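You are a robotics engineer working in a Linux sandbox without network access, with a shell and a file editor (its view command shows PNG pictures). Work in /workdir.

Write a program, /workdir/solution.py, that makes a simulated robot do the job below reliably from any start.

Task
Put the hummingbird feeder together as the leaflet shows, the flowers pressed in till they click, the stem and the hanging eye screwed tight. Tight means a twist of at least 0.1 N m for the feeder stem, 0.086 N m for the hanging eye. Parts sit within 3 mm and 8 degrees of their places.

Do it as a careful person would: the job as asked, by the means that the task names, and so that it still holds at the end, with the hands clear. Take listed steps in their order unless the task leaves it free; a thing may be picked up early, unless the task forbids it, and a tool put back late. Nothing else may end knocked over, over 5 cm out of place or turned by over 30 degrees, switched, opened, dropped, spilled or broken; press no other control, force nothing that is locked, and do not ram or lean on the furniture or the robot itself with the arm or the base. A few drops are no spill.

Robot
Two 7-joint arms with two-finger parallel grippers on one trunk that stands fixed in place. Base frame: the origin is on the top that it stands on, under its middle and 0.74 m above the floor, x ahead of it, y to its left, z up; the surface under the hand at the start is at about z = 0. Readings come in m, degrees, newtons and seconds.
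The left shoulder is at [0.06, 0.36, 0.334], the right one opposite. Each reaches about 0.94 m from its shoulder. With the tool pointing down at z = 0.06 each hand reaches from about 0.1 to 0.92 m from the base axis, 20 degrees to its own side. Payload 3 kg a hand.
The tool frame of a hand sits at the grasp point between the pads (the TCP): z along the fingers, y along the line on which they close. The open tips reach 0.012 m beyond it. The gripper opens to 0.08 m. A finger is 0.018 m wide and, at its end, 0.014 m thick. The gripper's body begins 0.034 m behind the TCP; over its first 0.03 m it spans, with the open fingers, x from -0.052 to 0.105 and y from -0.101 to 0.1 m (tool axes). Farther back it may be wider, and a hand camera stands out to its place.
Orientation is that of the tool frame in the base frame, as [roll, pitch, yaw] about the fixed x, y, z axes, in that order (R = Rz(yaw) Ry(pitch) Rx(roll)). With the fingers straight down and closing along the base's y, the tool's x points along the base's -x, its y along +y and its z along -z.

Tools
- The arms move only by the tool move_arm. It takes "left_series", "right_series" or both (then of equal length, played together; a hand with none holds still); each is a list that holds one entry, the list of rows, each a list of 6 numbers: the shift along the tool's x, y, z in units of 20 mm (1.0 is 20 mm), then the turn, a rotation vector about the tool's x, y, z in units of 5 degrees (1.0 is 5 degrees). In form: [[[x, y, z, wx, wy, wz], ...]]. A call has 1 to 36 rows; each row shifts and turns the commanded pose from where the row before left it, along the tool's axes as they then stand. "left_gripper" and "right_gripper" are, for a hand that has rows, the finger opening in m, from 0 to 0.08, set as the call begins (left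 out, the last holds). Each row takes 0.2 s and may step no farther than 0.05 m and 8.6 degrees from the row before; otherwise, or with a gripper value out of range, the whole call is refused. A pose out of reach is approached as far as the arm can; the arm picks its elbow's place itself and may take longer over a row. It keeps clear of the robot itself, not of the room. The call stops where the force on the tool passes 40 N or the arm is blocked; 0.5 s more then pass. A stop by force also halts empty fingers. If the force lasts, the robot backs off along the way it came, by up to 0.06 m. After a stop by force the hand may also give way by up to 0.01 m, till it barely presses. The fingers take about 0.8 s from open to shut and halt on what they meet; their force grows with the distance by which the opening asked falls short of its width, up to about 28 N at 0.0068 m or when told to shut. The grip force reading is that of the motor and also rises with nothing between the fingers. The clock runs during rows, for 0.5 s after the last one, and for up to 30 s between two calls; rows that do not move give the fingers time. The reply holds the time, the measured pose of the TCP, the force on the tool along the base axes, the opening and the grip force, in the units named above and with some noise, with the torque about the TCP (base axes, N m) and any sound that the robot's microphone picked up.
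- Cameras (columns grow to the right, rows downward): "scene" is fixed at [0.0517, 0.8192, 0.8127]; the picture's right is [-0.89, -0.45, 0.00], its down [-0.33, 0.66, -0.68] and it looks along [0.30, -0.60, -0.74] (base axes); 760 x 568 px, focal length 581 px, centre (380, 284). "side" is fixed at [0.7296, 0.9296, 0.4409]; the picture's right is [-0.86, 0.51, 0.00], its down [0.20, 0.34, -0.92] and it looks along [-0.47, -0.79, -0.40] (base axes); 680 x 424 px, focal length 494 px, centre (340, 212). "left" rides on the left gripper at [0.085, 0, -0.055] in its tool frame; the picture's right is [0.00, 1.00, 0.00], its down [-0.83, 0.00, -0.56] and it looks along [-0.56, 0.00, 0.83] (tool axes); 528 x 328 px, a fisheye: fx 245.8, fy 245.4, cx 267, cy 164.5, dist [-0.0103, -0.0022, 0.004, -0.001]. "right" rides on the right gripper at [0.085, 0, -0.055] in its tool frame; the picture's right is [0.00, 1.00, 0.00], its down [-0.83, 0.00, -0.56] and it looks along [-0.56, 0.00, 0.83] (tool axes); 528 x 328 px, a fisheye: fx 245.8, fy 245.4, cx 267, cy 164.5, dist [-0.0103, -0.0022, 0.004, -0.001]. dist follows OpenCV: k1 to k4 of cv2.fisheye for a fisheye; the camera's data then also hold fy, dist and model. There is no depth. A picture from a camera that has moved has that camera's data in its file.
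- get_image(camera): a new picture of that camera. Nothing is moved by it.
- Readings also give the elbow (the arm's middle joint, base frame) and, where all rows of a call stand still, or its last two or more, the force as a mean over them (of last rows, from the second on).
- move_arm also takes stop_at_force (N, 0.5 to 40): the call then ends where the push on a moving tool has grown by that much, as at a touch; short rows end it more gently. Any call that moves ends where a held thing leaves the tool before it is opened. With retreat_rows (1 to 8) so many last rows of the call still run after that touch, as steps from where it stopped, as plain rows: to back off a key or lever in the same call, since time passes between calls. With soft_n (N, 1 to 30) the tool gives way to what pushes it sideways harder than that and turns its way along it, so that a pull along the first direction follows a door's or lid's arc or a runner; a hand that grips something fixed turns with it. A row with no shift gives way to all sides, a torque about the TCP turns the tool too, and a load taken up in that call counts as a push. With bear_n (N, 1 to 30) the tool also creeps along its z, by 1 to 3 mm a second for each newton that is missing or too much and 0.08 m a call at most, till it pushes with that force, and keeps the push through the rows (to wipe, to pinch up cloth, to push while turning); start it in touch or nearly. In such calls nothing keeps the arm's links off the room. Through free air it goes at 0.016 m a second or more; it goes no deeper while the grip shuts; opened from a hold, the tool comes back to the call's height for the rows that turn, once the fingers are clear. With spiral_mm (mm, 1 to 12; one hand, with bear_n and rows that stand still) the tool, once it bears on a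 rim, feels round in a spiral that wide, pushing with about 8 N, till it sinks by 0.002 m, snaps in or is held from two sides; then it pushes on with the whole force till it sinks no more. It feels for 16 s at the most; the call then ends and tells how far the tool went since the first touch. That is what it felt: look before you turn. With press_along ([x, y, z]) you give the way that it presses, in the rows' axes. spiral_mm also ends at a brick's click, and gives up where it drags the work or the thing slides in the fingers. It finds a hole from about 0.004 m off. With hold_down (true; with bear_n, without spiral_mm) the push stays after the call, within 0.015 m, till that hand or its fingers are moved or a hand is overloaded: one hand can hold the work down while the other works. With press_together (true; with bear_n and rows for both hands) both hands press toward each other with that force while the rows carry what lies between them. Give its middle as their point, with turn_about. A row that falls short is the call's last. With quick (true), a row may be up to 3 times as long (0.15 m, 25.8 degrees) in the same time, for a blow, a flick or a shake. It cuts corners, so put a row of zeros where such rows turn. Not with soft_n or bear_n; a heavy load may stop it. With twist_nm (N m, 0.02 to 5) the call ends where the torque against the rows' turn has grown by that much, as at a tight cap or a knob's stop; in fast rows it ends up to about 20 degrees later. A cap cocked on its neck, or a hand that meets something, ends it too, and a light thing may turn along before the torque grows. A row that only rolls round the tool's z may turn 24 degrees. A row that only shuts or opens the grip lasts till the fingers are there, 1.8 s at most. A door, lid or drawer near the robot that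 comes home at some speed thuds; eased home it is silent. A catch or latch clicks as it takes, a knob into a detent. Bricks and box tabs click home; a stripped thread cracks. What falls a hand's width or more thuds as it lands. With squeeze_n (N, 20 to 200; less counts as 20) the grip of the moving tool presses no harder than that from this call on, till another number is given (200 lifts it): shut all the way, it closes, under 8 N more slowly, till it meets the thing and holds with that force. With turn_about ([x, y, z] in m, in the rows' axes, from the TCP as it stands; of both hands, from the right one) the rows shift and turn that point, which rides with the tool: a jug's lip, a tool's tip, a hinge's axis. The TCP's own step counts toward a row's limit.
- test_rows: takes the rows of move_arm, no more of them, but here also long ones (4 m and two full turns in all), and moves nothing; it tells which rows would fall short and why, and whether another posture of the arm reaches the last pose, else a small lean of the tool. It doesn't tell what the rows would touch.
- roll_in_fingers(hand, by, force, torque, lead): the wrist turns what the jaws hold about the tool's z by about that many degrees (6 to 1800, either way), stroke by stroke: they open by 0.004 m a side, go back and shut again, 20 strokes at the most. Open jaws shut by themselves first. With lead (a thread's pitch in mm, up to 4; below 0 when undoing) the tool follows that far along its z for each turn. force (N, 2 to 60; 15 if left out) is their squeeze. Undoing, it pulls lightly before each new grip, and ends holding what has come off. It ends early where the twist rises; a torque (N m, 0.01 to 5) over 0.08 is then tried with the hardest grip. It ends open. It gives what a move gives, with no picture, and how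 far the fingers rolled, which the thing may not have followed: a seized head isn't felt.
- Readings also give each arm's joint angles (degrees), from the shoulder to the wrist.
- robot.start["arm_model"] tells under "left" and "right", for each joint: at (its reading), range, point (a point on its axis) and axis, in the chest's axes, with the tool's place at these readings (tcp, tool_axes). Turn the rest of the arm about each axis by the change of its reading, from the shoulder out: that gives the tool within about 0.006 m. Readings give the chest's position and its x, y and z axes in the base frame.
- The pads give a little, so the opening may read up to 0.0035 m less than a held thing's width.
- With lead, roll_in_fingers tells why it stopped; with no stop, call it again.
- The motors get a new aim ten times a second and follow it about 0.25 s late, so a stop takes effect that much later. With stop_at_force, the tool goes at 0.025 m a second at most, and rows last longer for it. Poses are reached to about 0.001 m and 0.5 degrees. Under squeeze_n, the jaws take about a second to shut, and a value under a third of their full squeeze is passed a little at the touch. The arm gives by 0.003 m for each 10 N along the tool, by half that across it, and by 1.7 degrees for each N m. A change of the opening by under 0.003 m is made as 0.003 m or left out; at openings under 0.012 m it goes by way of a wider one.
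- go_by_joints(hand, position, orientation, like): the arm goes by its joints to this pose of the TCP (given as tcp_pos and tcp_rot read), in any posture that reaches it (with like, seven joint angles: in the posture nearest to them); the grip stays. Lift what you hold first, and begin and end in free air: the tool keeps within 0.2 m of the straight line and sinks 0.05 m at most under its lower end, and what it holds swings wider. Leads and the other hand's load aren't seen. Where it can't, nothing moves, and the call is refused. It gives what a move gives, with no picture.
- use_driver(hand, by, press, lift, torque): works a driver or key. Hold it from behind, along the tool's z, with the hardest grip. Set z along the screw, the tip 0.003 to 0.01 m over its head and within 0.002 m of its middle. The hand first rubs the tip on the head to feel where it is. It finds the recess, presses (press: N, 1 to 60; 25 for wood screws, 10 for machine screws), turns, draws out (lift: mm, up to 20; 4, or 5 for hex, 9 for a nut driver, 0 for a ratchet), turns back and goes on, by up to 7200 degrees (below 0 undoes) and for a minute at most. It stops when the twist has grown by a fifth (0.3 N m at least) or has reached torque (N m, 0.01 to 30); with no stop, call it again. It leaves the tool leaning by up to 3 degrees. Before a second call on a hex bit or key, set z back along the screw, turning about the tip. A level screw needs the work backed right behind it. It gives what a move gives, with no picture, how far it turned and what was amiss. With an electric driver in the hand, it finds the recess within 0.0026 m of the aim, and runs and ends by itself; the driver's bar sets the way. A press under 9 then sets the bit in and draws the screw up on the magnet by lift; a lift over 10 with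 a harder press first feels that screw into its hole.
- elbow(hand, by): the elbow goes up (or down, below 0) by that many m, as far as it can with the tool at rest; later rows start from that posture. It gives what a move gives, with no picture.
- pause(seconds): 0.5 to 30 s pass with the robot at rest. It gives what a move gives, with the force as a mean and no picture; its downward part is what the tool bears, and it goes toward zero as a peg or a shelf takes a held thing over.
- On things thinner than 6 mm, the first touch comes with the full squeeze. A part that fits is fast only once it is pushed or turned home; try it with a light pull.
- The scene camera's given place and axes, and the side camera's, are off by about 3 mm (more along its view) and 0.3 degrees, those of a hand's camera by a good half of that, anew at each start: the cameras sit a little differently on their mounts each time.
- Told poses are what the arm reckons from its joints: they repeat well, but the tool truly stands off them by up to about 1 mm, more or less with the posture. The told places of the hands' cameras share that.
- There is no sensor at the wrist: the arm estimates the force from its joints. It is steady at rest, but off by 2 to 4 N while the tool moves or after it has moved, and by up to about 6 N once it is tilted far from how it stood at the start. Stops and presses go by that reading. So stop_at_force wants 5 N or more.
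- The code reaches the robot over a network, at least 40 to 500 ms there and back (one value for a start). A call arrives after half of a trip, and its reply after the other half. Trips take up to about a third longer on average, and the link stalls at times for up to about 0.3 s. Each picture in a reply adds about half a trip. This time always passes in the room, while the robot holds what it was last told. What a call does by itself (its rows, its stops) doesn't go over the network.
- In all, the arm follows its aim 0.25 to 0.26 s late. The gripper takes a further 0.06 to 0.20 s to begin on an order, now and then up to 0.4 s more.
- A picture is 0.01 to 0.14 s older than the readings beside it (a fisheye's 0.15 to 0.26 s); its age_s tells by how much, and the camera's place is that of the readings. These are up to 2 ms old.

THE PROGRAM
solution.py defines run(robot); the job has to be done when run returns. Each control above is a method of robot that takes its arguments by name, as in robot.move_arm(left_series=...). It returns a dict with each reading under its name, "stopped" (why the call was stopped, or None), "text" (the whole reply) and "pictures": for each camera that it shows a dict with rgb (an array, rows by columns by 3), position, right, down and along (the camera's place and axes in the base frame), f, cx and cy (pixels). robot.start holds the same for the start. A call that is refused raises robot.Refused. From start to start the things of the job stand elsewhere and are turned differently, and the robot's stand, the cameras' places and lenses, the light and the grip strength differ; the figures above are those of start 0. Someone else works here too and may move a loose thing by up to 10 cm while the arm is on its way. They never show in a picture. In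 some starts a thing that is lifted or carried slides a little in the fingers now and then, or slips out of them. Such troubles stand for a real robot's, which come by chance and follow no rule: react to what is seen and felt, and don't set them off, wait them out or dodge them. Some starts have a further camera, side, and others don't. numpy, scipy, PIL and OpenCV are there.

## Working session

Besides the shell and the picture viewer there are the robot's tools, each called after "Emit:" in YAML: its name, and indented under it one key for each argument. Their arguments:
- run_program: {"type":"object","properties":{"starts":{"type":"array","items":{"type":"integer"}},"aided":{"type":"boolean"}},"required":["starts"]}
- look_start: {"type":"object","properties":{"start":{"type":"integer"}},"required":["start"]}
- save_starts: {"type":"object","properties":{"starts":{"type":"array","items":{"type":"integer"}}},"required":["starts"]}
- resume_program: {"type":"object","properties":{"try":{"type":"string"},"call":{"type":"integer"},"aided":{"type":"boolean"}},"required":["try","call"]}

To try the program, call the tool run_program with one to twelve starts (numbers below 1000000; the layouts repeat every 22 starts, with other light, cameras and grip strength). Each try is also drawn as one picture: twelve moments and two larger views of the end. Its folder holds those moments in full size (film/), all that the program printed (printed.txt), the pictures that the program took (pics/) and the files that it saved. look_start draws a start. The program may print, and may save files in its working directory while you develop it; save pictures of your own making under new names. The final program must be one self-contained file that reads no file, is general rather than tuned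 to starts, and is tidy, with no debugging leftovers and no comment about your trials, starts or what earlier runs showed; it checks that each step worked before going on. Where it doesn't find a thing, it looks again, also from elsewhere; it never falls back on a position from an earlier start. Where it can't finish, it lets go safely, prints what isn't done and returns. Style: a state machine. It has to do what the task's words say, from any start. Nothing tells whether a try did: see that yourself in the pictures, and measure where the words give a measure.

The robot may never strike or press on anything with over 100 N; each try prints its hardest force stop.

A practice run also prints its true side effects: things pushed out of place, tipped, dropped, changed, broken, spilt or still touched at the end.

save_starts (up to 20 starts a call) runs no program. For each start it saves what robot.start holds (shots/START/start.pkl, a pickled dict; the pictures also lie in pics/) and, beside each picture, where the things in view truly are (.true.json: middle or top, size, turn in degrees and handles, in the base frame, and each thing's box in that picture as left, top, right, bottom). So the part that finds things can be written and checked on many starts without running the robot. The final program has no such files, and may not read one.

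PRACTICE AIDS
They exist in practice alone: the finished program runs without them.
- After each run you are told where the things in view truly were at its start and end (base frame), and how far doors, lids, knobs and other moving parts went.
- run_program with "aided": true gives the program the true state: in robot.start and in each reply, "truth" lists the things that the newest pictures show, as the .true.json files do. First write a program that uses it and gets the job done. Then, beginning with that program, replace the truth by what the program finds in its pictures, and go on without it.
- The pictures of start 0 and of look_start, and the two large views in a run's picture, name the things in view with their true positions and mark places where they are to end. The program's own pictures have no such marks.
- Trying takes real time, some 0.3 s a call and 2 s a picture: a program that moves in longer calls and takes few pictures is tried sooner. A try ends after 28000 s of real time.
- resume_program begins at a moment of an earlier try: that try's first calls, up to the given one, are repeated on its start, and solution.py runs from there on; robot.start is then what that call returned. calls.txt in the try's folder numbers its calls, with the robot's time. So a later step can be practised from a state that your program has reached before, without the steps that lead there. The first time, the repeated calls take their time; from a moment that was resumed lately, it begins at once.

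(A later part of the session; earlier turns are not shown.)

```bash
cd /workdir; cat src/i_world.py src/k_arms.py src/g_parts.py
```

```text
# --------------------------------------------------------------------------------------------
# What is known about the table
# --------------------------------------------------------------------------------------------

SMALL_PARTS = {"red": ((PERCHES,), 30 * MM), "brass": ((FLOWERS, EYES), 21 * MM),
               "green": ((BEADS, MOATS), 34 * MM)}
LUMP = Shape("dark", [lathe([(30, -12), (30, 28)], 10)], spacing=20)
UNSEEN = Shape("dark", [box((130, 800), (-1000, 1000), (0, 160)), Solid(
    [(x, y, z) for y in (-1000, 1000) for x, z in ((520, 0), (640, 270), (800, 270), (800, 0))])],
    spacing=300)
NEXT_TABLE = Shape("dark", [box((-300, 900), (0, 600), (0, 250))], spacing=300)


class Thing:
    """A part at a pose, or, unless posed, just a patch of colour that may be one of some kinds.
    A part on a thread is not fast till it is tight; it has so many degrees yet to turn."""

    def __init__(self, kinds, T, posed=True):
        self.kinds, self.T, self.posed = kinds, T, posed
        self.fast, self.to_turn = True, 0.0

    @property
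    def part(self):
        return self.kinds[0]

    @property
    def centre(self):
        return apply(self.T, self.part.shape.middle) if self.posed else self.T[:3, 3]

    @property
    def small(self):
        return self.part not in (COVERS, GUARDS, STEMS)

    def body(self):
        return self.part.shape if self.posed else LUMP, self.T


class World:
    """The poses of the leaflet, the block and the basin, the loose parts and the seated ones, and
    the loose part that is stuck where no hand can take it, if one is to be raked out."""

    def __init__(self):
        self.leaflet = self.block = self.basin = None
        self.ends = None
        self.loose, self.seated = [], []
        self.stuck = None

    @property
    def wall(self):
        return 0.76 if self.leaflet is None else self.leaflet[0, 3] + LEAFLET_DEPTH * MM + 0.01

    def count(self, part):
        return sum(thing.part is part and thing.fast for thing in self.seated)

    def steps_left(self):
        return [step for step in STEPS if self.count(step.part) < len(step.places)]

    def base(self, step):
        """The pose of what the part of this step goes on."""
        return next(T for shape, T in self.feeder() if shape is step.base)

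    def feeder(self):
        return [(BASIN, self.basin)] + [thing.body() for thing in self.seated]

    def free_places(self, step):
        taken = [thing.T[:3, 3] for thing in self.seated if thing.part is step.part]
        return [place for place in step.places if all(
            np.linalg.norm(apply(self.base(step), place[:3, 3]) - p) > 0.02 for p in taken)]

    def seat(self, thing, step):
        """Counts the loose thing as seated if it lies in one of the step's free places."""
        for place, spin in product(self.free_places(step), step.spins):
            seat = self.base(step) @ place @ spin
            off = inv(seat) @ thing.T
            if step.spins is ANY_SPIN:
                seat = seat @ turn(2, heading(off[:, 0]))
            apart = apply(thing.T, step.part.shape.middle) - apply(seat, step.part.shape.middle)
            if np.linalg.norm(apart) < 3 * MM and gap_between(seat, thing.T)[1] < 8:
                thing.T = seat
                self.loose.remove(thing)
                self.seated.append(thing)
                return True
        return False

    def known(self, without=()):
        """The (shape, pose) of everything whose pose is known."""
        fixed = [(LEAFLET, self.leaflet), (BLOCK, self.block), (BASIN, self.basin)]
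        return [(shape, T) for shape, T in fixed if T is not None and shape not in without] + [
            thing.body() for thing in self.seated + self.loose
            if thing.posed and thing not in without]

    def obstacles(self, without=()):
        found = self.known(without) + [thing.body() for thing in self.loose
                                       if not thing.posed and thing not in without]
        if self.ends is None:
            return found + [(UNSEEN, np.eye(4))]
        return found + [(NEXT_TABLE, shift(y=self.ends[0] - 0.7)),
                        (NEXT_TABLE, shift(y=self.ends[1] + 0.1))]

    def ground(self, xy):
        """The height of what a loose part lies on at these places."""
        points = np.concatenate([xy, np.full(np.shape(xy)[:-1] + (1,), 0.01)], axis=-1)
        z = np.zeros(points.shape[:-1])
        if self.block is not None:
            z[BLOCK.distance(apply(inv(self.block), points)) < 0] = BLOCK_TOP * MM
        if self.count(COVERS):
            z[np.linalg.norm(xy - self.basin[:2, 3], axis=-1) < 0.076] = (
                BASIN_RIM + COVER_PLATE) * MM
        return z

    def move_feeder(self, D):
        """Moves the basin and all that is seated on it; it stays level and on the table."""
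        former, T = self.basin, D @ self.basin
        self.basin = frame((*T[:2, 3], np.clip(T[2, 3], -MM, MM)), UP, T[:3, 1])
        for thing in self.seated:
            thing.T = self.basin @ inv(former) @ thing.T

    def chart(self, views, colour=None, without=(), **region):
        """A chart of the robot's own table, without the leaflet and the known things of a colour."""
        hidden = [(shape, T) for shape, T in self.known(without)
                  if shape.colour == colour or shape is LEAFLET]
        chart = Chart(views, hidden, **region)
        chart.valid = (chart.xy[..., 1] > self.ends[0]) & (chart.xy[..., 1] < self.ends[1])
        for shape, T in hidden:
            if shape in (LEAFLET, BLOCK, COVER):
                chart.valid &= ~chart.covered(shape, T, T[2, 3] + 2 * MM, 8 * MM)
        return chart

    def survey(self, views):
        """Finds everything anew in views of the whole table."""
        used = [thing.part for thing in self.seated]
        self.loose, self.leaflet, self.block = [], None, None
        self.ends = table_ends(Chart(views))
        chart = self.chart(views)
        self.leaflet, self.block = (fit.T if fit else None
                                    for fit in (find_leaflet(chart), find_block(chart)))
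        chart = self.chart(views)
        self.locate_feeder(chart)
        if COVERS not in used:
            self.add(COVERS, find_cover(chart))
        if GUARDS not in used:
            self.add(GUARDS, find_guard(self.chart(views, "red"), self.known()))
        if STEMS not in used:
            chart = self.chart(views, "brass")
            self.add(STEMS, find_standing_stem(chart, self.ground, self.known())
                     or find_lying_stem(chart, self.ground, self.known()))
        self.restock(views)

    def add(self, part, fit):
        if fit:
            self.loose.append(Thing((part,), fit.T))

    def locate_feeder(self, chart):
        T = find_covered_basin(chart) if self.count(COVERS) else find_basin(chart)
        if T is None:
            raise Setback("the basin is not to be seen")
        if self.basin is None:
            self.basin = T
        T = min((T @ Q for Q in QUARTERS), key=lambda T: gap_between(T, self.basin)[1])
        self.move_feeder(T @ inv(self.basin))
        if self.count(COVERS):
            self.follow_feeder(chart.views)

    def follow_feeder(self, views):
        """Corrects the pose of the feeder by its cover and perches; tells by how many degrees it
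        has turned clockwise."""
        blockers = [body for body in self.known() if body[0] not in (BASIN, COVER, PERCH)]
        fit = best_fit(COVER_AND_PERCHES, [self.basin @ turn(2, -a) for a in (0, 6, 12)], views,
                       blockers)
        if fit.support < 0.3:
            raise Setback("the feeder cannot be made out")
        D = fit.T @ inv(self.basin)
        self.move_feeder(D)
        return -heading(D[:, 0])

    def restock(self, views, middle=None, radius=0.13):
        """Lists the patches of colour that no known thing explains, all over the table or round
        a point, and strikes off the small things that are plainly gone."""
        region = {} if middle is None else dict(low=middle[:2] - radius - 0.04,
                                                high=middle[:2] + radius + 0.04)

        def within(point):
            return middle is None or np.linalg.norm((point - middle)[:2]) < radius

        wanted = [step.part for step in self.steps_left()]
        for colour, (kinds, size) in SMALL_PARTS.items():
            kinds = tuple(part for part in kinds if part in wanted)
            if not kinds:
                continue
            small = [thing for thing in self.loose if thing.part in kinds and within(thing.centre)]
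            chart = self.chart(views, colour, small, **region)
            z = self.ground(chart.xy) + 0.012
            image = chart.map(colour, z, 3)
            for thing in small:
                if chart.area(image, thing.centre, 0.7 * size) < 25 and all(
                        view.seen(thing.centre[None], self.known([thing]))[0] for view in views):
                    self.loose.remove(thing)
            listed = [thing for thing in self.loose if thing.part in kinds]
            for spot in filter(within, chart.spots(image, z, size)):
                if all(np.linalg.norm((thing.centre - spot)[:2]) > size for thing in listed):
                    self.loose.append(Thing(kinds, pose(spot), posed=False))
                    continue
                thing = min(listed, key=lambda thing: np.linalg.norm((thing.centre - spot)[:2]))
                if not thing.posed:
                    thing.T = pose(spot)

    def identify(self, thing, views):
        """Finds out what the thing is and how it lies; tells whether the views show that well."""
        blockers = self.known([thing])
        ground = float(self.ground(thing.centre[:2]))
        fits = [find_pose(part, thing.centre, views, blockers, ground, [thing.T][:thing.posed])
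                for part in thing.kinds]
        fit, part = max(zip(fits, thing.kinds), key=lambda pair: pair[0].score * pair[0].support)
        if fit.support < 0.4 or fit.purities.mean() < 0.3:
            return False
        thing.kinds, thing.T, thing.posed = (part,), self.rested(part, fit.T), True
        self.loose = [other for other in self.loose if other.posed or thing.small
                      or shape_gap(as_balls([other.centre], 0), [thing.body()]) > 0.01]
        return True

    def rested(self, part, T):
        """The pose, made level and set on the ground if it is nearly so."""
        about = pose(part.shape.middle)
        if part is BEADS and T[2, 2] < 0:
            T = T @ about @ FLIP @ inv(about)
        if angle(T[:3, 2], UP * np.sign(T[2, 2])) < {PERCHES: 0, STEMS: 0, BEADS: 15}.get(part, 5):
            T = frame(apply(T, part.shape.middle), UP * np.sign(T[2, 2]), T[:3, 1]) @ inv(about)
        corners = apply(T, part.shape.corners)
        lowest = corners[np.argmin(corners[:, 2])]
        drop = lowest[2] - self.ground(lowest[:2])
        return moved(T, -UP * drop) if abs(drop) < 3 * MM else T


# --------------------------------------------------------------------------------------------
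# The robot's controls, in poses
# --------------------------------------------------------------------------------------------

class Arms:
    """Sends moves and keeps the newest readings."""

    def __init__(self, robot):
        self.robot, self.reply = robot, robot.start
        self.readings = dict(robot.start)
        self.aim = {hand: self.tool(hand) for hand in HANDS}
        self.resting, self.clicks = True, 0
        self.mount = {hand: calibrate_camera(robot.start["pictures"][hand], self.opening(hand))
                      for hand in HANDS}

    def call(self, control, **arguments):
        try:
            self.reply = getattr(self.robot, control)(**arguments)
        except self.robot.Refused as refusal:
            raise Setback(f"{control} was refused: {refusal}") from None
        self.readings.update(self.reply)
        self.resting = control in ("pause", "get_image")
        self.clicks += any(sound in self.reply.get("heard", "") for sound in ("snap", "click"))
        return self.reply

    def tool(self, hand):
        R = Rotation.from_euler("xyz", self.readings[hand + "_tcp_rot"], degrees=True).as_matrix()
        return pose(self.readings[hand + "_tcp_pos"], R)

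    def joints(self, hand):
        return np.array(self.readings[hand + "_joint angles"], float)

    def opening(self, hand):
        return float(np.clip(self.readings[hand + "_finger_gap"], 0, WIDE_OPEN))

    def force(self, hand):
        return np.array(self.readings[hand + "_ft_force"], float)

    def play(self, hand, poses, opening=None, **options):
        """Takes the tool through these poses; tells whether the move ran to its end."""
        rows = []
        for A, B in zip([self.aim[hand]] + poses, poses):
            D = inv(A) @ B
            rows.append([*(D[:3, 3] / 0.02), *(np.degrees(rotvec(D[:3, :3])) / 5)])
        if opening is not None:
            options[hand + "_gripper"] = float(np.clip(opening, 0, WIDE_OPEN))
        reply = self.call("move_arm", **{hand + "_series": [np.round(rows, 5).tolist()]}, **options)
        short = reply["stopped"] or "out of reach" in reply["text"]
        self.aim[hand] = self.tool(hand) if short else poses[-1]
        return not short

    def line(self, hand, T, step=0.03, **options):
        distance = gap_between(self.aim[hand], T)[0]
        return self.play(hand, between(self.aim[hand], T, max(step, distance / 30)), **options)

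    def grip(self, hand, opening):
        self.play(hand, [self.aim[hand]], opening)

    def shut(self, hand, squeeze=200):
        self.play(hand, [self.aim[hand]], 0.0, squeeze_n=squeeze)

    def relax(self, hand):
        """Takes back whatever the tool presses with."""
        self.line(hand, self.tool(hand))

    def wrist_room(self, hand, way):
        """By how many degrees the tool can still roll about its z, forward (1) or back (-1)."""
        low, high = JOINT_RANGE[6] + (14, -14)
        now = self.joints(hand)[6]
        return max(high - now if (way > 0) == (hand == "right") else now - low, 1.0)

    def wind(self, hand, axis, degrees, pitch=0.0, step=15):
        """Turns the tool clockwise about the vertical through this point, sinking with the pitch;
        tells by how many degrees it got."""
        start = self.aim[hand]
        angles = np.linspace(0, degrees, int(abs(degrees) / step) + 2)[1:]
        self.play(hand, [moved(wound(start, axis, a), -UP * pitch * a / 360) for a in angles])
        got = heading(start[:, 1]) - heading(self.aim[hand][:, 1])
        return degrees / 2 + wrap(got - degrees / 2)

    def swing(self, hand, joints):
        """Goes to this posture by the joints; tells whether the robot agreed to."""
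        T = tool_pose(hand, joints)
        try:
            reply = self.call("go_by_joints", hand=hand, position=T[:3, 3].tolist(),
                              orientation=np.array(roll_pitch_yaw(T)).tolist(),
                              like=np.asarray(joints).tolist())
        except Setback:
            return False
        self.aim[hand] = self.tool(hand) if reply["stopped"] else T
        return True

    def pause(self, seconds=0.5):
        self.call("pause", seconds=seconds)

    def picture(self, hand):
        if not self.resting:
            self.pause()
        return self.call("get_image", camera=hand)["pictures"][hand]


# --------------------------------------------------------------------------------------------
# The parts of the kit and the ways to hold them
# --------------------------------------------------------------------------------------------

class Grip:
    """The tool's pose in the frame of the part, the width between the pads, and a rating. With a
    fitting grip the part can be seated; it still holds if the tool stays back by spare."""

    def __init__(self, T, width, cost, fitting, spare):
        self.T, self.width, self.cost, self.fitting, self.spare = T, width, cost, fitting, spare

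    def backed(self, by):
        return Grip(self.T @ shift(z=-by), self.width, self.cost + 80 * by, self.fitting, 0.0)


def grips(at, width, spins, leans, cost=0.0, fitting=False, back=None, spare=4, skew=np.eye(4)):
    """Grips that come down the z axis of the frame at (mm) and close along its y, spun about
    that z and leaning about that y. With back, the finger tips stay that far above its origin."""
    found = []
    for spin, lean in product(spins, leans):
        T = turn(1, lean) @ DOWN @ shift(z=-3 * MM * abs(np.sin(np.radians(lean))))
        if back is not None:
            T[2, 3] = (back + max(-12 * T[2, 2], -4) + 9 * abs(T[2, 0])) * MM
        T = pose(at[:3, 3] * MM, at[:3, :3]) @ turn(2, spin) @ T @ skew
        found.append(Grip(T, width * MM, cost + 0.25 * (min(abs(lean), 60) / 45) ** 2, fitting,
                          spare * MM))
    return found


def orientations(period, step, most_tilt):
    """Turns that cover all the ways in which a part with this symmetry about z can lie."""
    count = int(41253 / step ** 2)
    tilts = np.degrees(np.arccos(np.linspace(1, -1, count)))
    leanings = (turn(2, np.arange(count) * 137.508) @ turn(1, tilts)
                @ turn(2, np.arange(count) * -137.508))[tilts <= most_tilt]
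    rolls = turn(2, np.arange(0, max(period, 1), step))
    return (leanings[:, None] @ rolls).reshape(-1, 4, 4)


class Part:
    """A kind of part. Its outline is the same after a turn of period degrees about its z (0: any
    turn); twists are the turns that only its holes tell apart."""

    def __init__(self, name, shape, period, holds, step=15, most_tilt=180, twists=(), slide=0.0):
        self.name, self.shape, self.period, self.grips = name, shape, period, holds
        self.turns = orientations(period, step, most_tilt)[:, :3, :3].astype(np.float32)
        self.twists = twists
        self.slide = slide * MM
        self.cell = max(np.linalg.norm(s.corners - shape.middle, axis=1).max()
                        for s in shape.solids) / 14
        self.dots = (thinned(np.concatenate([s.surface(self.cell) for s in shape.solids]),
                             0.8 * self.cell) - shape.middle).astype(np.float32)


ALL_ROUND, BOTH_WAYS, SIDES = range(0, 360, 15), (0, 180), (0, 90, 180, 270)
COARSE_ROUND = range(0, 360, 30)
FLIP = turn(0, 180)
BAR = shift(PERCH_BAR_X, 0, PERCH_BAR_Z)

PERCHES = Part("perch", PERCH, 360, [
    *grips(shift(z=PERCH_PEG), 12.2, BOTH_WAYS, range(-48, 49, 8), 0, True, 1.5, 8),
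    *grips(shift(z=PERCH_PEG) @ FLIP, 8.3, SIDES, range(-90, 91, 15), 0.1, back=3.5),
    *grips(shift(z=26), 12.2, BOTH_WAYS, (-180, -150, -120, -90, -70, 70, 90, 120, 150), 0.4),
    *(grip for side in (-90, 90) for grip in grips(
        BAR @ turn(0, side), 5.8, range(0, 360, 45), range(-75, 76, 25), 0.3, back=6, spare=7)),
    *grips(BAR, 44, BOTH_WAYS, range(-180, 180, 20), 0.6, spare=9)])

FLOWERS = Part("feeding flower", FLOWER, 60, [
    *grips(shift(z=FLOWER_DISC), 13.4, ALL_ROUND, range(-50, 51, 10), fitting=True, back=0.8),
    *grips(shift(z=FLOWER_PEG) @ FLIP, 8, COARSE_ROUND, range(-90, 91, 15), 0.1, back=1),
    *grips(shift(z=FLOWER_DISC), 13.4, COARSE_ROUND, (-90, -70, 70, 90), 0.5, back=0.8)])

COVERS = Part("feeder cover", COVER, 0, grips(
    shift(z=COVER_PLATE), 34, ALL_ROUND, range(-40, 41, 10), fitting=True, back=2), 7, 45,
    turn(2, np.arange(0, 90, 3)))

STEMS = Part("feeder stem", STEM, 0, [
    *grips(shift(z=STEM_TOP - 24), 5.8, ALL_ROUND, (0,), fitting=True),
    *grips(shift(z=STEM_COLLAR - 30), 11.6, ALL_ROUND, (-120, -105, -90, 90, 105, 120))], 5)

GUARDS = Part("rain guard", GUARD, 0, [
    *grips(shift(z=GUARD_DOME), 29.8, ALL_ROUND, (-48, 48), fitting=True, back=2),
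    *grips(shift(z=GUARD_DOME), 29.8, ALL_ROUND, (-24, 0, 24), 1.0, True, 2)],
    most_tilt=0, slide=38)

BEADS = Part("bead", BEAD, 0, [
    *(grip for at in (np.eye(4), shift(z=BEAD_TOP) @ FLIP) for grip in grips(
        at, 24.8, COARSE_ROUND, (-20, 0, 20), fitting=at[2, 2] > 0, back=2)),
    *grips(shift(z=BEAD_TOP / 2), 24.8, COARSE_ROUND, (-90, -60, 60, 90), 0.3),
    *grips(shift(z=BEAD_TOP / 2) @ turn(0, 90), 18, (0,), COARSE_ROUND, 0.3)],
    twists=orientations(0, 12, 90), slide=20)

MOATS = Part("ant moat", MOAT, 0, [
    *grips(np.eye(4), 51.6, ALL_ROUND, range(-30, 31, 15), fitting=True, back=6),
    *grips(shift(z=MOAT_RIM) @ FLIP, 51.2, COARSE_ROUND, (-30, 0, 30), 0.1, back=10),
    *grips(shift(z=14), 51.4, COARSE_ROUND, (-120, -90, -60, 60, 90, 120), 0.2)], slide=5)

EYES = Part("hanging eye", EYE, 180, [
    *grips(shift(z=EYE_NUT), 4.2, BOTH_WAYS, (0,), fitting=True, back=2.5),
    *grips(shift(z=EYE_NUT) @ FLIP, 24, COARSE_ROUND, range(-120, 121, 15), back=0.5),
    *grips(shift(z=EYE_RING_Z + 3), 4.2, BOTH_WAYS, (-90, -60, -30, 30, 60, 90), 0.5)])


class Thread:
    """How many turns a part takes, the grips to run it down with, and those to tighten it with.
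    The pads slip at about the squeeze times half the width that they hold, and that has to be
    well over the twist that counts as tight: 0.3 N m at the stem's collar and at the eye's nut."""

    def __init__(self, turns, running, firm):
        self.degrees, self.running, self.firm = 360.0 * turns, running, firm


PITCH, SQUEEZE = 0.9 * MM, 28
EYE_NUT_GRIPS = grips(shift(z=EYE_NUT - 1.5), 24, COARSE_ROUND, (0,), spare=0)
EYE_THREAD = Thread(6, EYE_NUT_GRIPS, EYE_NUT_GRIPS)
STEM_THREAD = Thread(4, grips(shift(z=STEM_TOP - 22), 5.8, COARSE_ROUND, (0,), spare=0),
                     grips(shift(z=STEM_COLLAR - 1.6), 21.4, ALL_ROUND, (50, 60), spare=0))


class Step:
    """A step of the leaflet: the part goes to each of the places, given in the frame of the base.
    It may be spun by these turns. Depth above its seat it first could touch, and entered above
    it, it can no longer fall off (all in mm)."""

    def __init__(self, part, base, places, spins, depth, entered, thread=None):
        self.part, self.base, self.spins, self.thread = part, base, spins, thread
        self.places = [pose(T[:3, 3] * MM, T[:3, :3]) for T in places]
        self.depth, self.entered = depth * MM, entered * MM


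ANY_SPIN = list(turn(2, np.arange(0, 360, 20)))
FLOWER_SINKS = 8.0
GUARD_SEAT = 46.0
BEAD_SEAT = GUARD_SEAT + GUARD_TOP
MOAT_SEAT = BEAD_SEAT + BEAD_TOP
EYE_SEAT = 142.7

STEPS = [
    Step(PERCHES, BASIN, PERCH_SEATS, [np.eye(4)], PERCH_PEG, 13),
    Step(COVERS, BASIN, [shift(z=BASIN_RIM)], QUARTERS, STUD_TOP - BASIN_RIM, 17),
    Step(FLOWERS, COVER, [Q @ shift(PORT_RADIUS, 0, COVER_PLATE - FLOWER_SINKS) for Q in QUARTERS],
         ANY_SPIN, FLOWER_SINKS + 1, 5.5),
    Step(STEMS, COVER, [shift(z=POST_TOP - BASIN_RIM)], ANY_SPIN, STUD_TOP - POST_TOP, 6,
         STEM_THREAD),
    Step(GUARDS, STEM, [shift(z=GUARD_SEAT)], ANY_SPIN, STEM_TOP - GUARD_SEAT, 67),
    Step(BEADS, STEM, [shift(z=BEAD_SEAT)], ANY_SPIN, STEM_TOP - BEAD_SEAT, 48),
    Step(MOATS, STEM, [shift(z=MOAT_SEAT)], ANY_SPIN, STEM_TOP - MOAT_SEAT, 31),
    Step(EYES, MOAT, [shift(z=EYE_SEAT - MOAT_SEAT)], ANY_SPIN, STEM_TOP - EYE_SEAT, 9.5,
         EYE_THREAD)]
```

```bash
cd /workdir; sed -n '/^class Fit/,$p' src/d_vision.py; sed -n '/^def best_fit/,/^def find_leaflet/p' src/h_find.py | head -60; sed -n '/^def appraise/,$p' src/h_find.py | head -120; cat tmp/z_dev.py | head -80
```

```text
class Fit:
    """A shape, a guess at its pose, and how well the pictures bear it out. The pose is expected
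    within sigma of the first guess: mm along, then degrees about, the given axes."""

    def __init__(self, shape, T, sigma=(20, 20, 20, 40, 40, 40), axes=np.eye(3), pivot=None):
        self.shape, self.T, self.guess = shape, T, T
        self.pivot = shape.middle if pivot is None else pivot
        self.stiffness = np.kron(np.eye(2), axes.T) / np.concatenate(
            [np.multiply(sigma[:3], MM), np.radians(sigma[3:])])[:, None]
        self.support, self.supports, self.counts = 0.0, [], []
        self.score, self.purities = -np.inf, []

    def merit(self):
        return self.support * np.sum(self.counts)

    def drift(self):
        return np.concatenate([apply(self.T, self.pivot) - apply(self.guess, self.pivot),
                               rotvec(self.T[:3, :3] @ self.guess[:3, :3].T)])

    def advance(self, step):
        pivot = apply(self.T, self.pivot)
        self.T = pose(pivot) @ nudge(step) @ pose(-pivot) @ self.T


def contour_rows(shape, T, view, blockers, reach):
    """Every visible contour point as a row: the point, its outward direction, the offset, weight
    and scale of its edge, and whether it belongs to a hole."""
    rows = [np.zeros((0, 10))]
    for cue, points, outward in shape.contours(apply(inv(T), view.eye)):
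        points, outward = apply(T, points), outward @ T[:3, :3].T
        seen = view.seen(points, blockers)
        if seen.any():
            points, outward = points[seen], outward[seen]
            rows.append(np.column_stack([points, outward,
                                         *measure_edges(view, cue, points, outward, reach),
                                         np.full(len(points), cue == "dark")]))
    return np.concatenate(rows)


def refine(fits, views, blockers=(), reaches=(7, 7, 5, 3, 3, 2, 2), slack=0.5):
    """Moves the poses till their contours lie on the edges in the pictures. The poses hold for
    the first view; the other cameras may be about slack mm off where they are thought to be.
    Blur may widen all outlines, and all holes, by a part of a pixel; that is estimated too."""
    first_view = 8 * len(fits)
    offsets = np.zeros((len(views), 3))
    stiffness = block_diag(*(block_diag(fit.stiffness, np.eye(2) / 0.3) for fit in fits),
                           np.eye(3) / 1e-6, np.eye(3 * len(views) - 3) / (slack * MM))
    prior = stiffness.T @ stiffness
    for reach in reaches:
        blocks = []
        for f, fit in enumerate(fits):
            others = list(blockers) + [(other.shape, other.T) for other in fits if other is not fit]
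            for v, view in enumerate(views):
                rows = contour_rows(fit.shape, fit.T, view.shifted(offsets[v]), others, reach)
                push, hole = rows[:, 3:6] * rows[:, 8:9], rows[:, 9:]
                J = np.zeros((len(rows), len(prior)))
                J[:, 8 * f:8 * f + 8] = np.hstack(
                    [push, np.cross(rows[:, :3] - apply(fit.T, fit.pivot), push), hole, 1 - hole])
                J[:, first_view + 3 * v:first_view + 3 * v + 3] = -push
                blocks.append(np.hstack([J, rows[:, 6:8], np.tile((f, v), (len(rows), 1))]))
        rows = np.concatenate(blocks)
        J, (offset, weight, of_fit, of_view) = rows[:, :-4], rows[:, -4:].T
        away = np.concatenate([*(np.append(fit.drift(), (0, 0)) for fit in fits), offsets.ravel()])
        step = np.zeros(len(prior))
        for _ in range(4):
            w = weight / (1 + ((offset - J @ step) / (0.25 * reach)) ** 2) / (0.4 * reach) ** 2
            step = np.linalg.solve(J.T @ (J * w[:, None]) + prior, J.T @ (w * offset) - prior @ away)
        offsets += step[first_view:].reshape(-1, 3)
        good = (weight > 0.3) & (np.abs(offset - J @ step) < 1.0)
        for f, fit in enumerate(fits):
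            fit.advance(step[8 * f:8 * f + 6])
            own = [(of_fit == f) & (of_view == v) for v in range(len(views))]
            fit.counts = np.array([good[rows].sum() for rows in own])
            fit.supports = fit.counts / (np.sum(own, axis=1) + 3)
            fit.support = fit.counts.sum() / (np.sum(own) + 3)
    return fits[0]


# --------------------------------------------------------------------------------------------
# The fingers in their own camera: they tell where that camera sits on its mount
# --------------------------------------------------------------------------------------------

CAMERA_SLANT = 34.25
CAMERA_MOUNT = shift(0.085, 0, -0.055) @ turn(1, -CAMERA_SLANT) @ turn(2, 90)
PAD_NEAR, PAD_FAR, PAD_BACK, PAD_TIP, PAD_THICK = 10.95, -8.05, -5.72, 7.88, 8.0


class Pads:
    """The edges of the dark finger pads that stand out in the hand's own picture."""

    middle = np.zeros(3)

    def __init__(self, opening):
        inner = opening / MM / 2
        outer = inner + PAD_THICK
        front = loop_edges([(PAD_NEAR, outer, PAD_BACK), (PAD_NEAR, outer, PAD_TIP),
                            (PAD_NEAR, inner + 1, PAD_TIP)], (1, 0, 0), closed=False)
        back = loop_edges([(PAD_FAR, inner + 1, PAD_BACK), (PAD_FAR, outer, PAD_BACK),
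                           (PAD_NEAR, outer, PAD_BACK)], (0, 0, -1), closed=False)
        edges = np.concatenate([front, back])
        self.edges = np.concatenate([edges, edges * (1, -1, 1)])

    def contours(self, eye):
        p, t, side, _ = np.moveaxis(self.edges, 1, 0)
        out = unit(np.cross(t, p - eye))
        return [("dark", p, out * np.sign(np.sum(out * side, axis=1))[:, None])]


def calibrate_camera(picture, opening):
    """The camera's pose in the tool frame, from a picture of the fingers."""
    view, pads = View(picture, CAMERA_MOUNT), Pads(opening)
    fits = [Fit(pads, np.eye(4), (2, 2, 2, 0.15, 0.15, 0.15)) for _ in range(9)]
    for fit, (up, across) in zip(fits, product((-3, 0, 3), repeat=2)):
        fit.T = pose(apply(CAMERA_MOUNT, np.array([across, up, 0]) * MM) - CAMERA_MOUNT[:3, 3])
        refine([fit], [view])
    return inv(max(fits, key=lambda fit: fit.support).T) @ CAMERA_MOUNT
def best_fit(shape, guesses, views, blockers=(), sigma=FLAT):
    views = nearest_views(views, apply(guesses[0], shape.middle)) or views
    fits = [refine([Fit(shape, T, sigma)], views, blockers, slack=1) for T in guesses]
    return max(fits, key=lambda fit: fit.support)


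def table_ends(chart):
    """The y at which the robot's own table ends on either side."""
    rows = (chart.xy[:, 0, 0] > 0.1) & (chart.xy[:, 0, 0] < 0.68)
    ys, wood = chart.xy[0, :, 1], chart.map("wood", 0)[rows].mean(axis=0)
    middles, band = np.arange(-0.3, 0.3, CELL)[:, None], np.arange(CELL, 0.05, CELL)
    drops = sum(side * np.interp(middles + way * (TABLE_HALF - side * band), ys, wood)
                for way, side in product((-1, 1), repeat=2))
    middle = middles[np.argmax(drops.sum(axis=1)), 0]
    return middle - TABLE_HALF, middle + TABLE_HALF


def find_leaflet(chart):
def appraise(fit, part, views, blockers):
    """Gives the fit its score, by which it compares with others, and its share of true colour."""
    centre = apply(fit.T, part.shape.middle)
    rates = np.array([Patch(view, centre, part.shape, part.cell / 2, 32, blockers).rate(
        part.shape, fit.T) for view in views])
    fit.purities = rates[:, 0] / np.maximum(rates[:, 1], 1)
    fit.score = (rates[:, 0].mean() * (0.5 + 0.5 * fit.support)
                 + 30 * hole_contrast(part.shape, fit.T, views, blockers))
    return fit


def find_pose(part, centre, views, blockers, ground, former=()):
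    """The best pose of this part near the point, however it lies."""
    guesses = rough_poses(part, centre, views, blockers, ground, 5)
    if len(part.twists):
        T = refine([Fit(part.shape, guesses[0])], views, blockers).T
        about = pose(part.shape.middle)
        guesses = sorted((T @ about @ twist @ inv(about) for twist in part.twists),
                         key=lambda T: -hole_contrast(part.shape, T, views, blockers, 9))[:2]
    fits = [refine([Fit(part.shape, T, (8, 8, 8, 20, 20, 20))], views, blockers, (5, 5, 3, 3, 2, 2))
            for T in [*guesses, *former]]
    return max((appraise(fit, part, views, blockers) for fit in fits), key=lambda fit: fit.score)


# ---- dev harness
import pickle, time, io, base64, zlib, traceback, os
np.set_printoptions(precision=2, suppress=True, linewidth=200)
NAMED = {k: v for k, v in list(globals().items()) if isinstance(v, (Shape, Part))}
for _p in (PERCHES, FLOWERS, COVERS, STEMS, GUARDS, BEADS, MOATS, EYES):
    NAMED.update({f"{_p.name}#{i}": g for i, g in enumerate(_p.grips)})
for _k, _t in (("stemthread", STEM_THREAD), ("eyethread", EYE_THREAD)):
    NAMED.update({f"{_k}#{i}": g for i, g in enumerate(_t.running + _t.firm)})
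NAMED.update({f"step{i}": s for i, s in enumerate(STEPS)}); NAMED.update({f"state{s.name}": s for s in State})
CLASSES = {k: v for k, v in list(globals().items()) if isinstance(v, type) and v.__module__ == Job.__module__}
NAMED.update(CLASSES)
IDS = {id(v): k for k, v in NAMED.items()}
class _P(pickle.Pickler):
    def persistent_id(self, o):
        if DEV.get("robot") is not None and o is DEV["robot"]: return "robot"
        if id(o) in IDS: return IDS[id(o)]
        if isinstance(o, View): return ("view", dict(o.__dict__, rgb=o.rgb.astype(np.uint8), cues={}))
        if isinstance(o, dict) and "pictures" in o and o["pictures"]: return ("dict", {k: v for k, v in o.items() if k != "pictures"})
class _U(pickle.Unpickler):
    def persistent_load(self, k):
        if k == "robot": return DEV.get("robot")
        if isinstance(k, tuple):
            if k[0] == "dict": return k[1]
            v = View.__new__(View); v.__dict__.update(k[1]); v.rgb = v.rgb.astype(np.float32); return v
        return NAMED[k]
def dumps(o): f = io.BytesIO(); _P(f).dump(o); return f.getvalue()
def loads(b): return _U(io.BytesIO(b)).load()
DEV = dict(n=0, t=0, job=None)
def log(*a):
    if DEV.get("robot") is None: return print(*a)
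    with open("log.txt", "a") as f: print(f"[{DEV['n']} {DEV['t']:.0f}s]", *a, file=f)
def keep(tag, o):
    if DEV.get("robot") is None: return
    with open("events.pkl", "ab") as f: pickle.dump((DEV["n"], tag, dumps(o)), f)
_call = Arms.call
def _logged(self, control, **kw):
    try: r = _call(self, control, **kw)
    except Setback as e:
        log("REFUSED", e, kw.get("hand"), self.joints(kw["hand"]) if "hand" in kw else "", np.round(kw.get("like", 0))); raise
    DEV["n"] += 1; DEV["t"] = r.get("t", DEV["t"])
    if r.get("truth"): DEV["truth"] = r["truth"]
    if control != "get_image":
        h = kw.get("hand") or next((x for x in HANDS if x + "_series" in kw), None)
        opts = {k: (round(v, 4) if isinstance(v, float) else v) for k, v in kw.items() if k not in ("hand", "position", "orientation", "like") and "series" not in k}
        extra = {k: v for k, v in r.items() if k not in ("t", "text", "pictures", "truth", "stopped") and "joints allow" not in k and not any(k.endswith(e) for e in ("tcp_pos", "tcp_rot", "ft_force", "wrist_torque", "finger_gap", "gripper_force", "joint angles", "elbow", "mean force")) and not k.startswith("chest")}
        with open("moves.txt", "a") as f:
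            print(DEV["n"], control, h or "", opts, *((np.array(r[h + "_tcp_pos"]) * 1000, "F", np.array(r[h + "_ft_force"]), "M", np.array(r[h + "_wrist_torque"]), "gap %.1f" % (r[h + "_finger_gap"] * 1000), r[h + "_gripper_force"]) if h else ()), (r["stopped"] or "")[:70], extra or "", file=f)
        with open("texts.txt", "a") as f: print(DEV["n"], r.get("text"), file=f)
    return r
Arms.call = _logged
_refine = refine
def refine(fits, views, blockers=(), *a, **k):
    r = _refine(fits, views, blockers, *a, **k)
    job = DEV["job"]
    if job and job.state.name in ("ALIGN", "CHECK", "FETCH", "HAND_OVER", "INSERT", "START_THREAD", "SCREW", "RELEASE", "RAKE", "TIGHTEN", "CHECK_SCREW") and fits[0].stiffness[0, 0] != 1 / (8 * MM):
        log("  fit", *(f"| {IDS.get(id(f.shape))} d{f.drift()[:3] * 1000} r{np.degrees(f.drift()[3:])} sup{f.supports} n{f.counts}" for f in fits))
        keep("fit", (fits, views, blockers))
    return r
def _wrap(name):
    inner = getattr(Job, name)
    def method(self):
        keep("state " + name, self); c = time.process_time()
        try:
            nxt = inner(self)
        except Exception as e:
            DEV.setdefault("setbacks", []).append(f"{DEV['n']} {name}: {e}")
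            log(name.upper(), "SETBACK", e, "" if isinstance(e, Setback) else traceback.format_exc()); raise
        log(name.upper(), "->", nxt.name, (self.thing.part.name, self.thing.centre.round(3), "tilt %.0f" % angle(self.thing.T[:3, 2], UP)) if name == "inspect" and self.thing else (self.hand if name == "fetch" else ""), "cpu %.0f" % (time.process_time() - c))
        return nxt
    setattr(Job, name, method)
def instrument():
    for s in State:
        if hasattr(Job, s.name.lower()): _wrap(s.name.lower())
_survey = World.survey
def _survey2(self, views, *a, **k):
    keep("survey", views); r = _survey(self, views, *a, **k)
    log("  survey", [(t.part.name[-6:], *(t.centre[:2] * 1000).round().astype(int).tolist()) for t in self.loose]); return r
World.survey = _survey2
```

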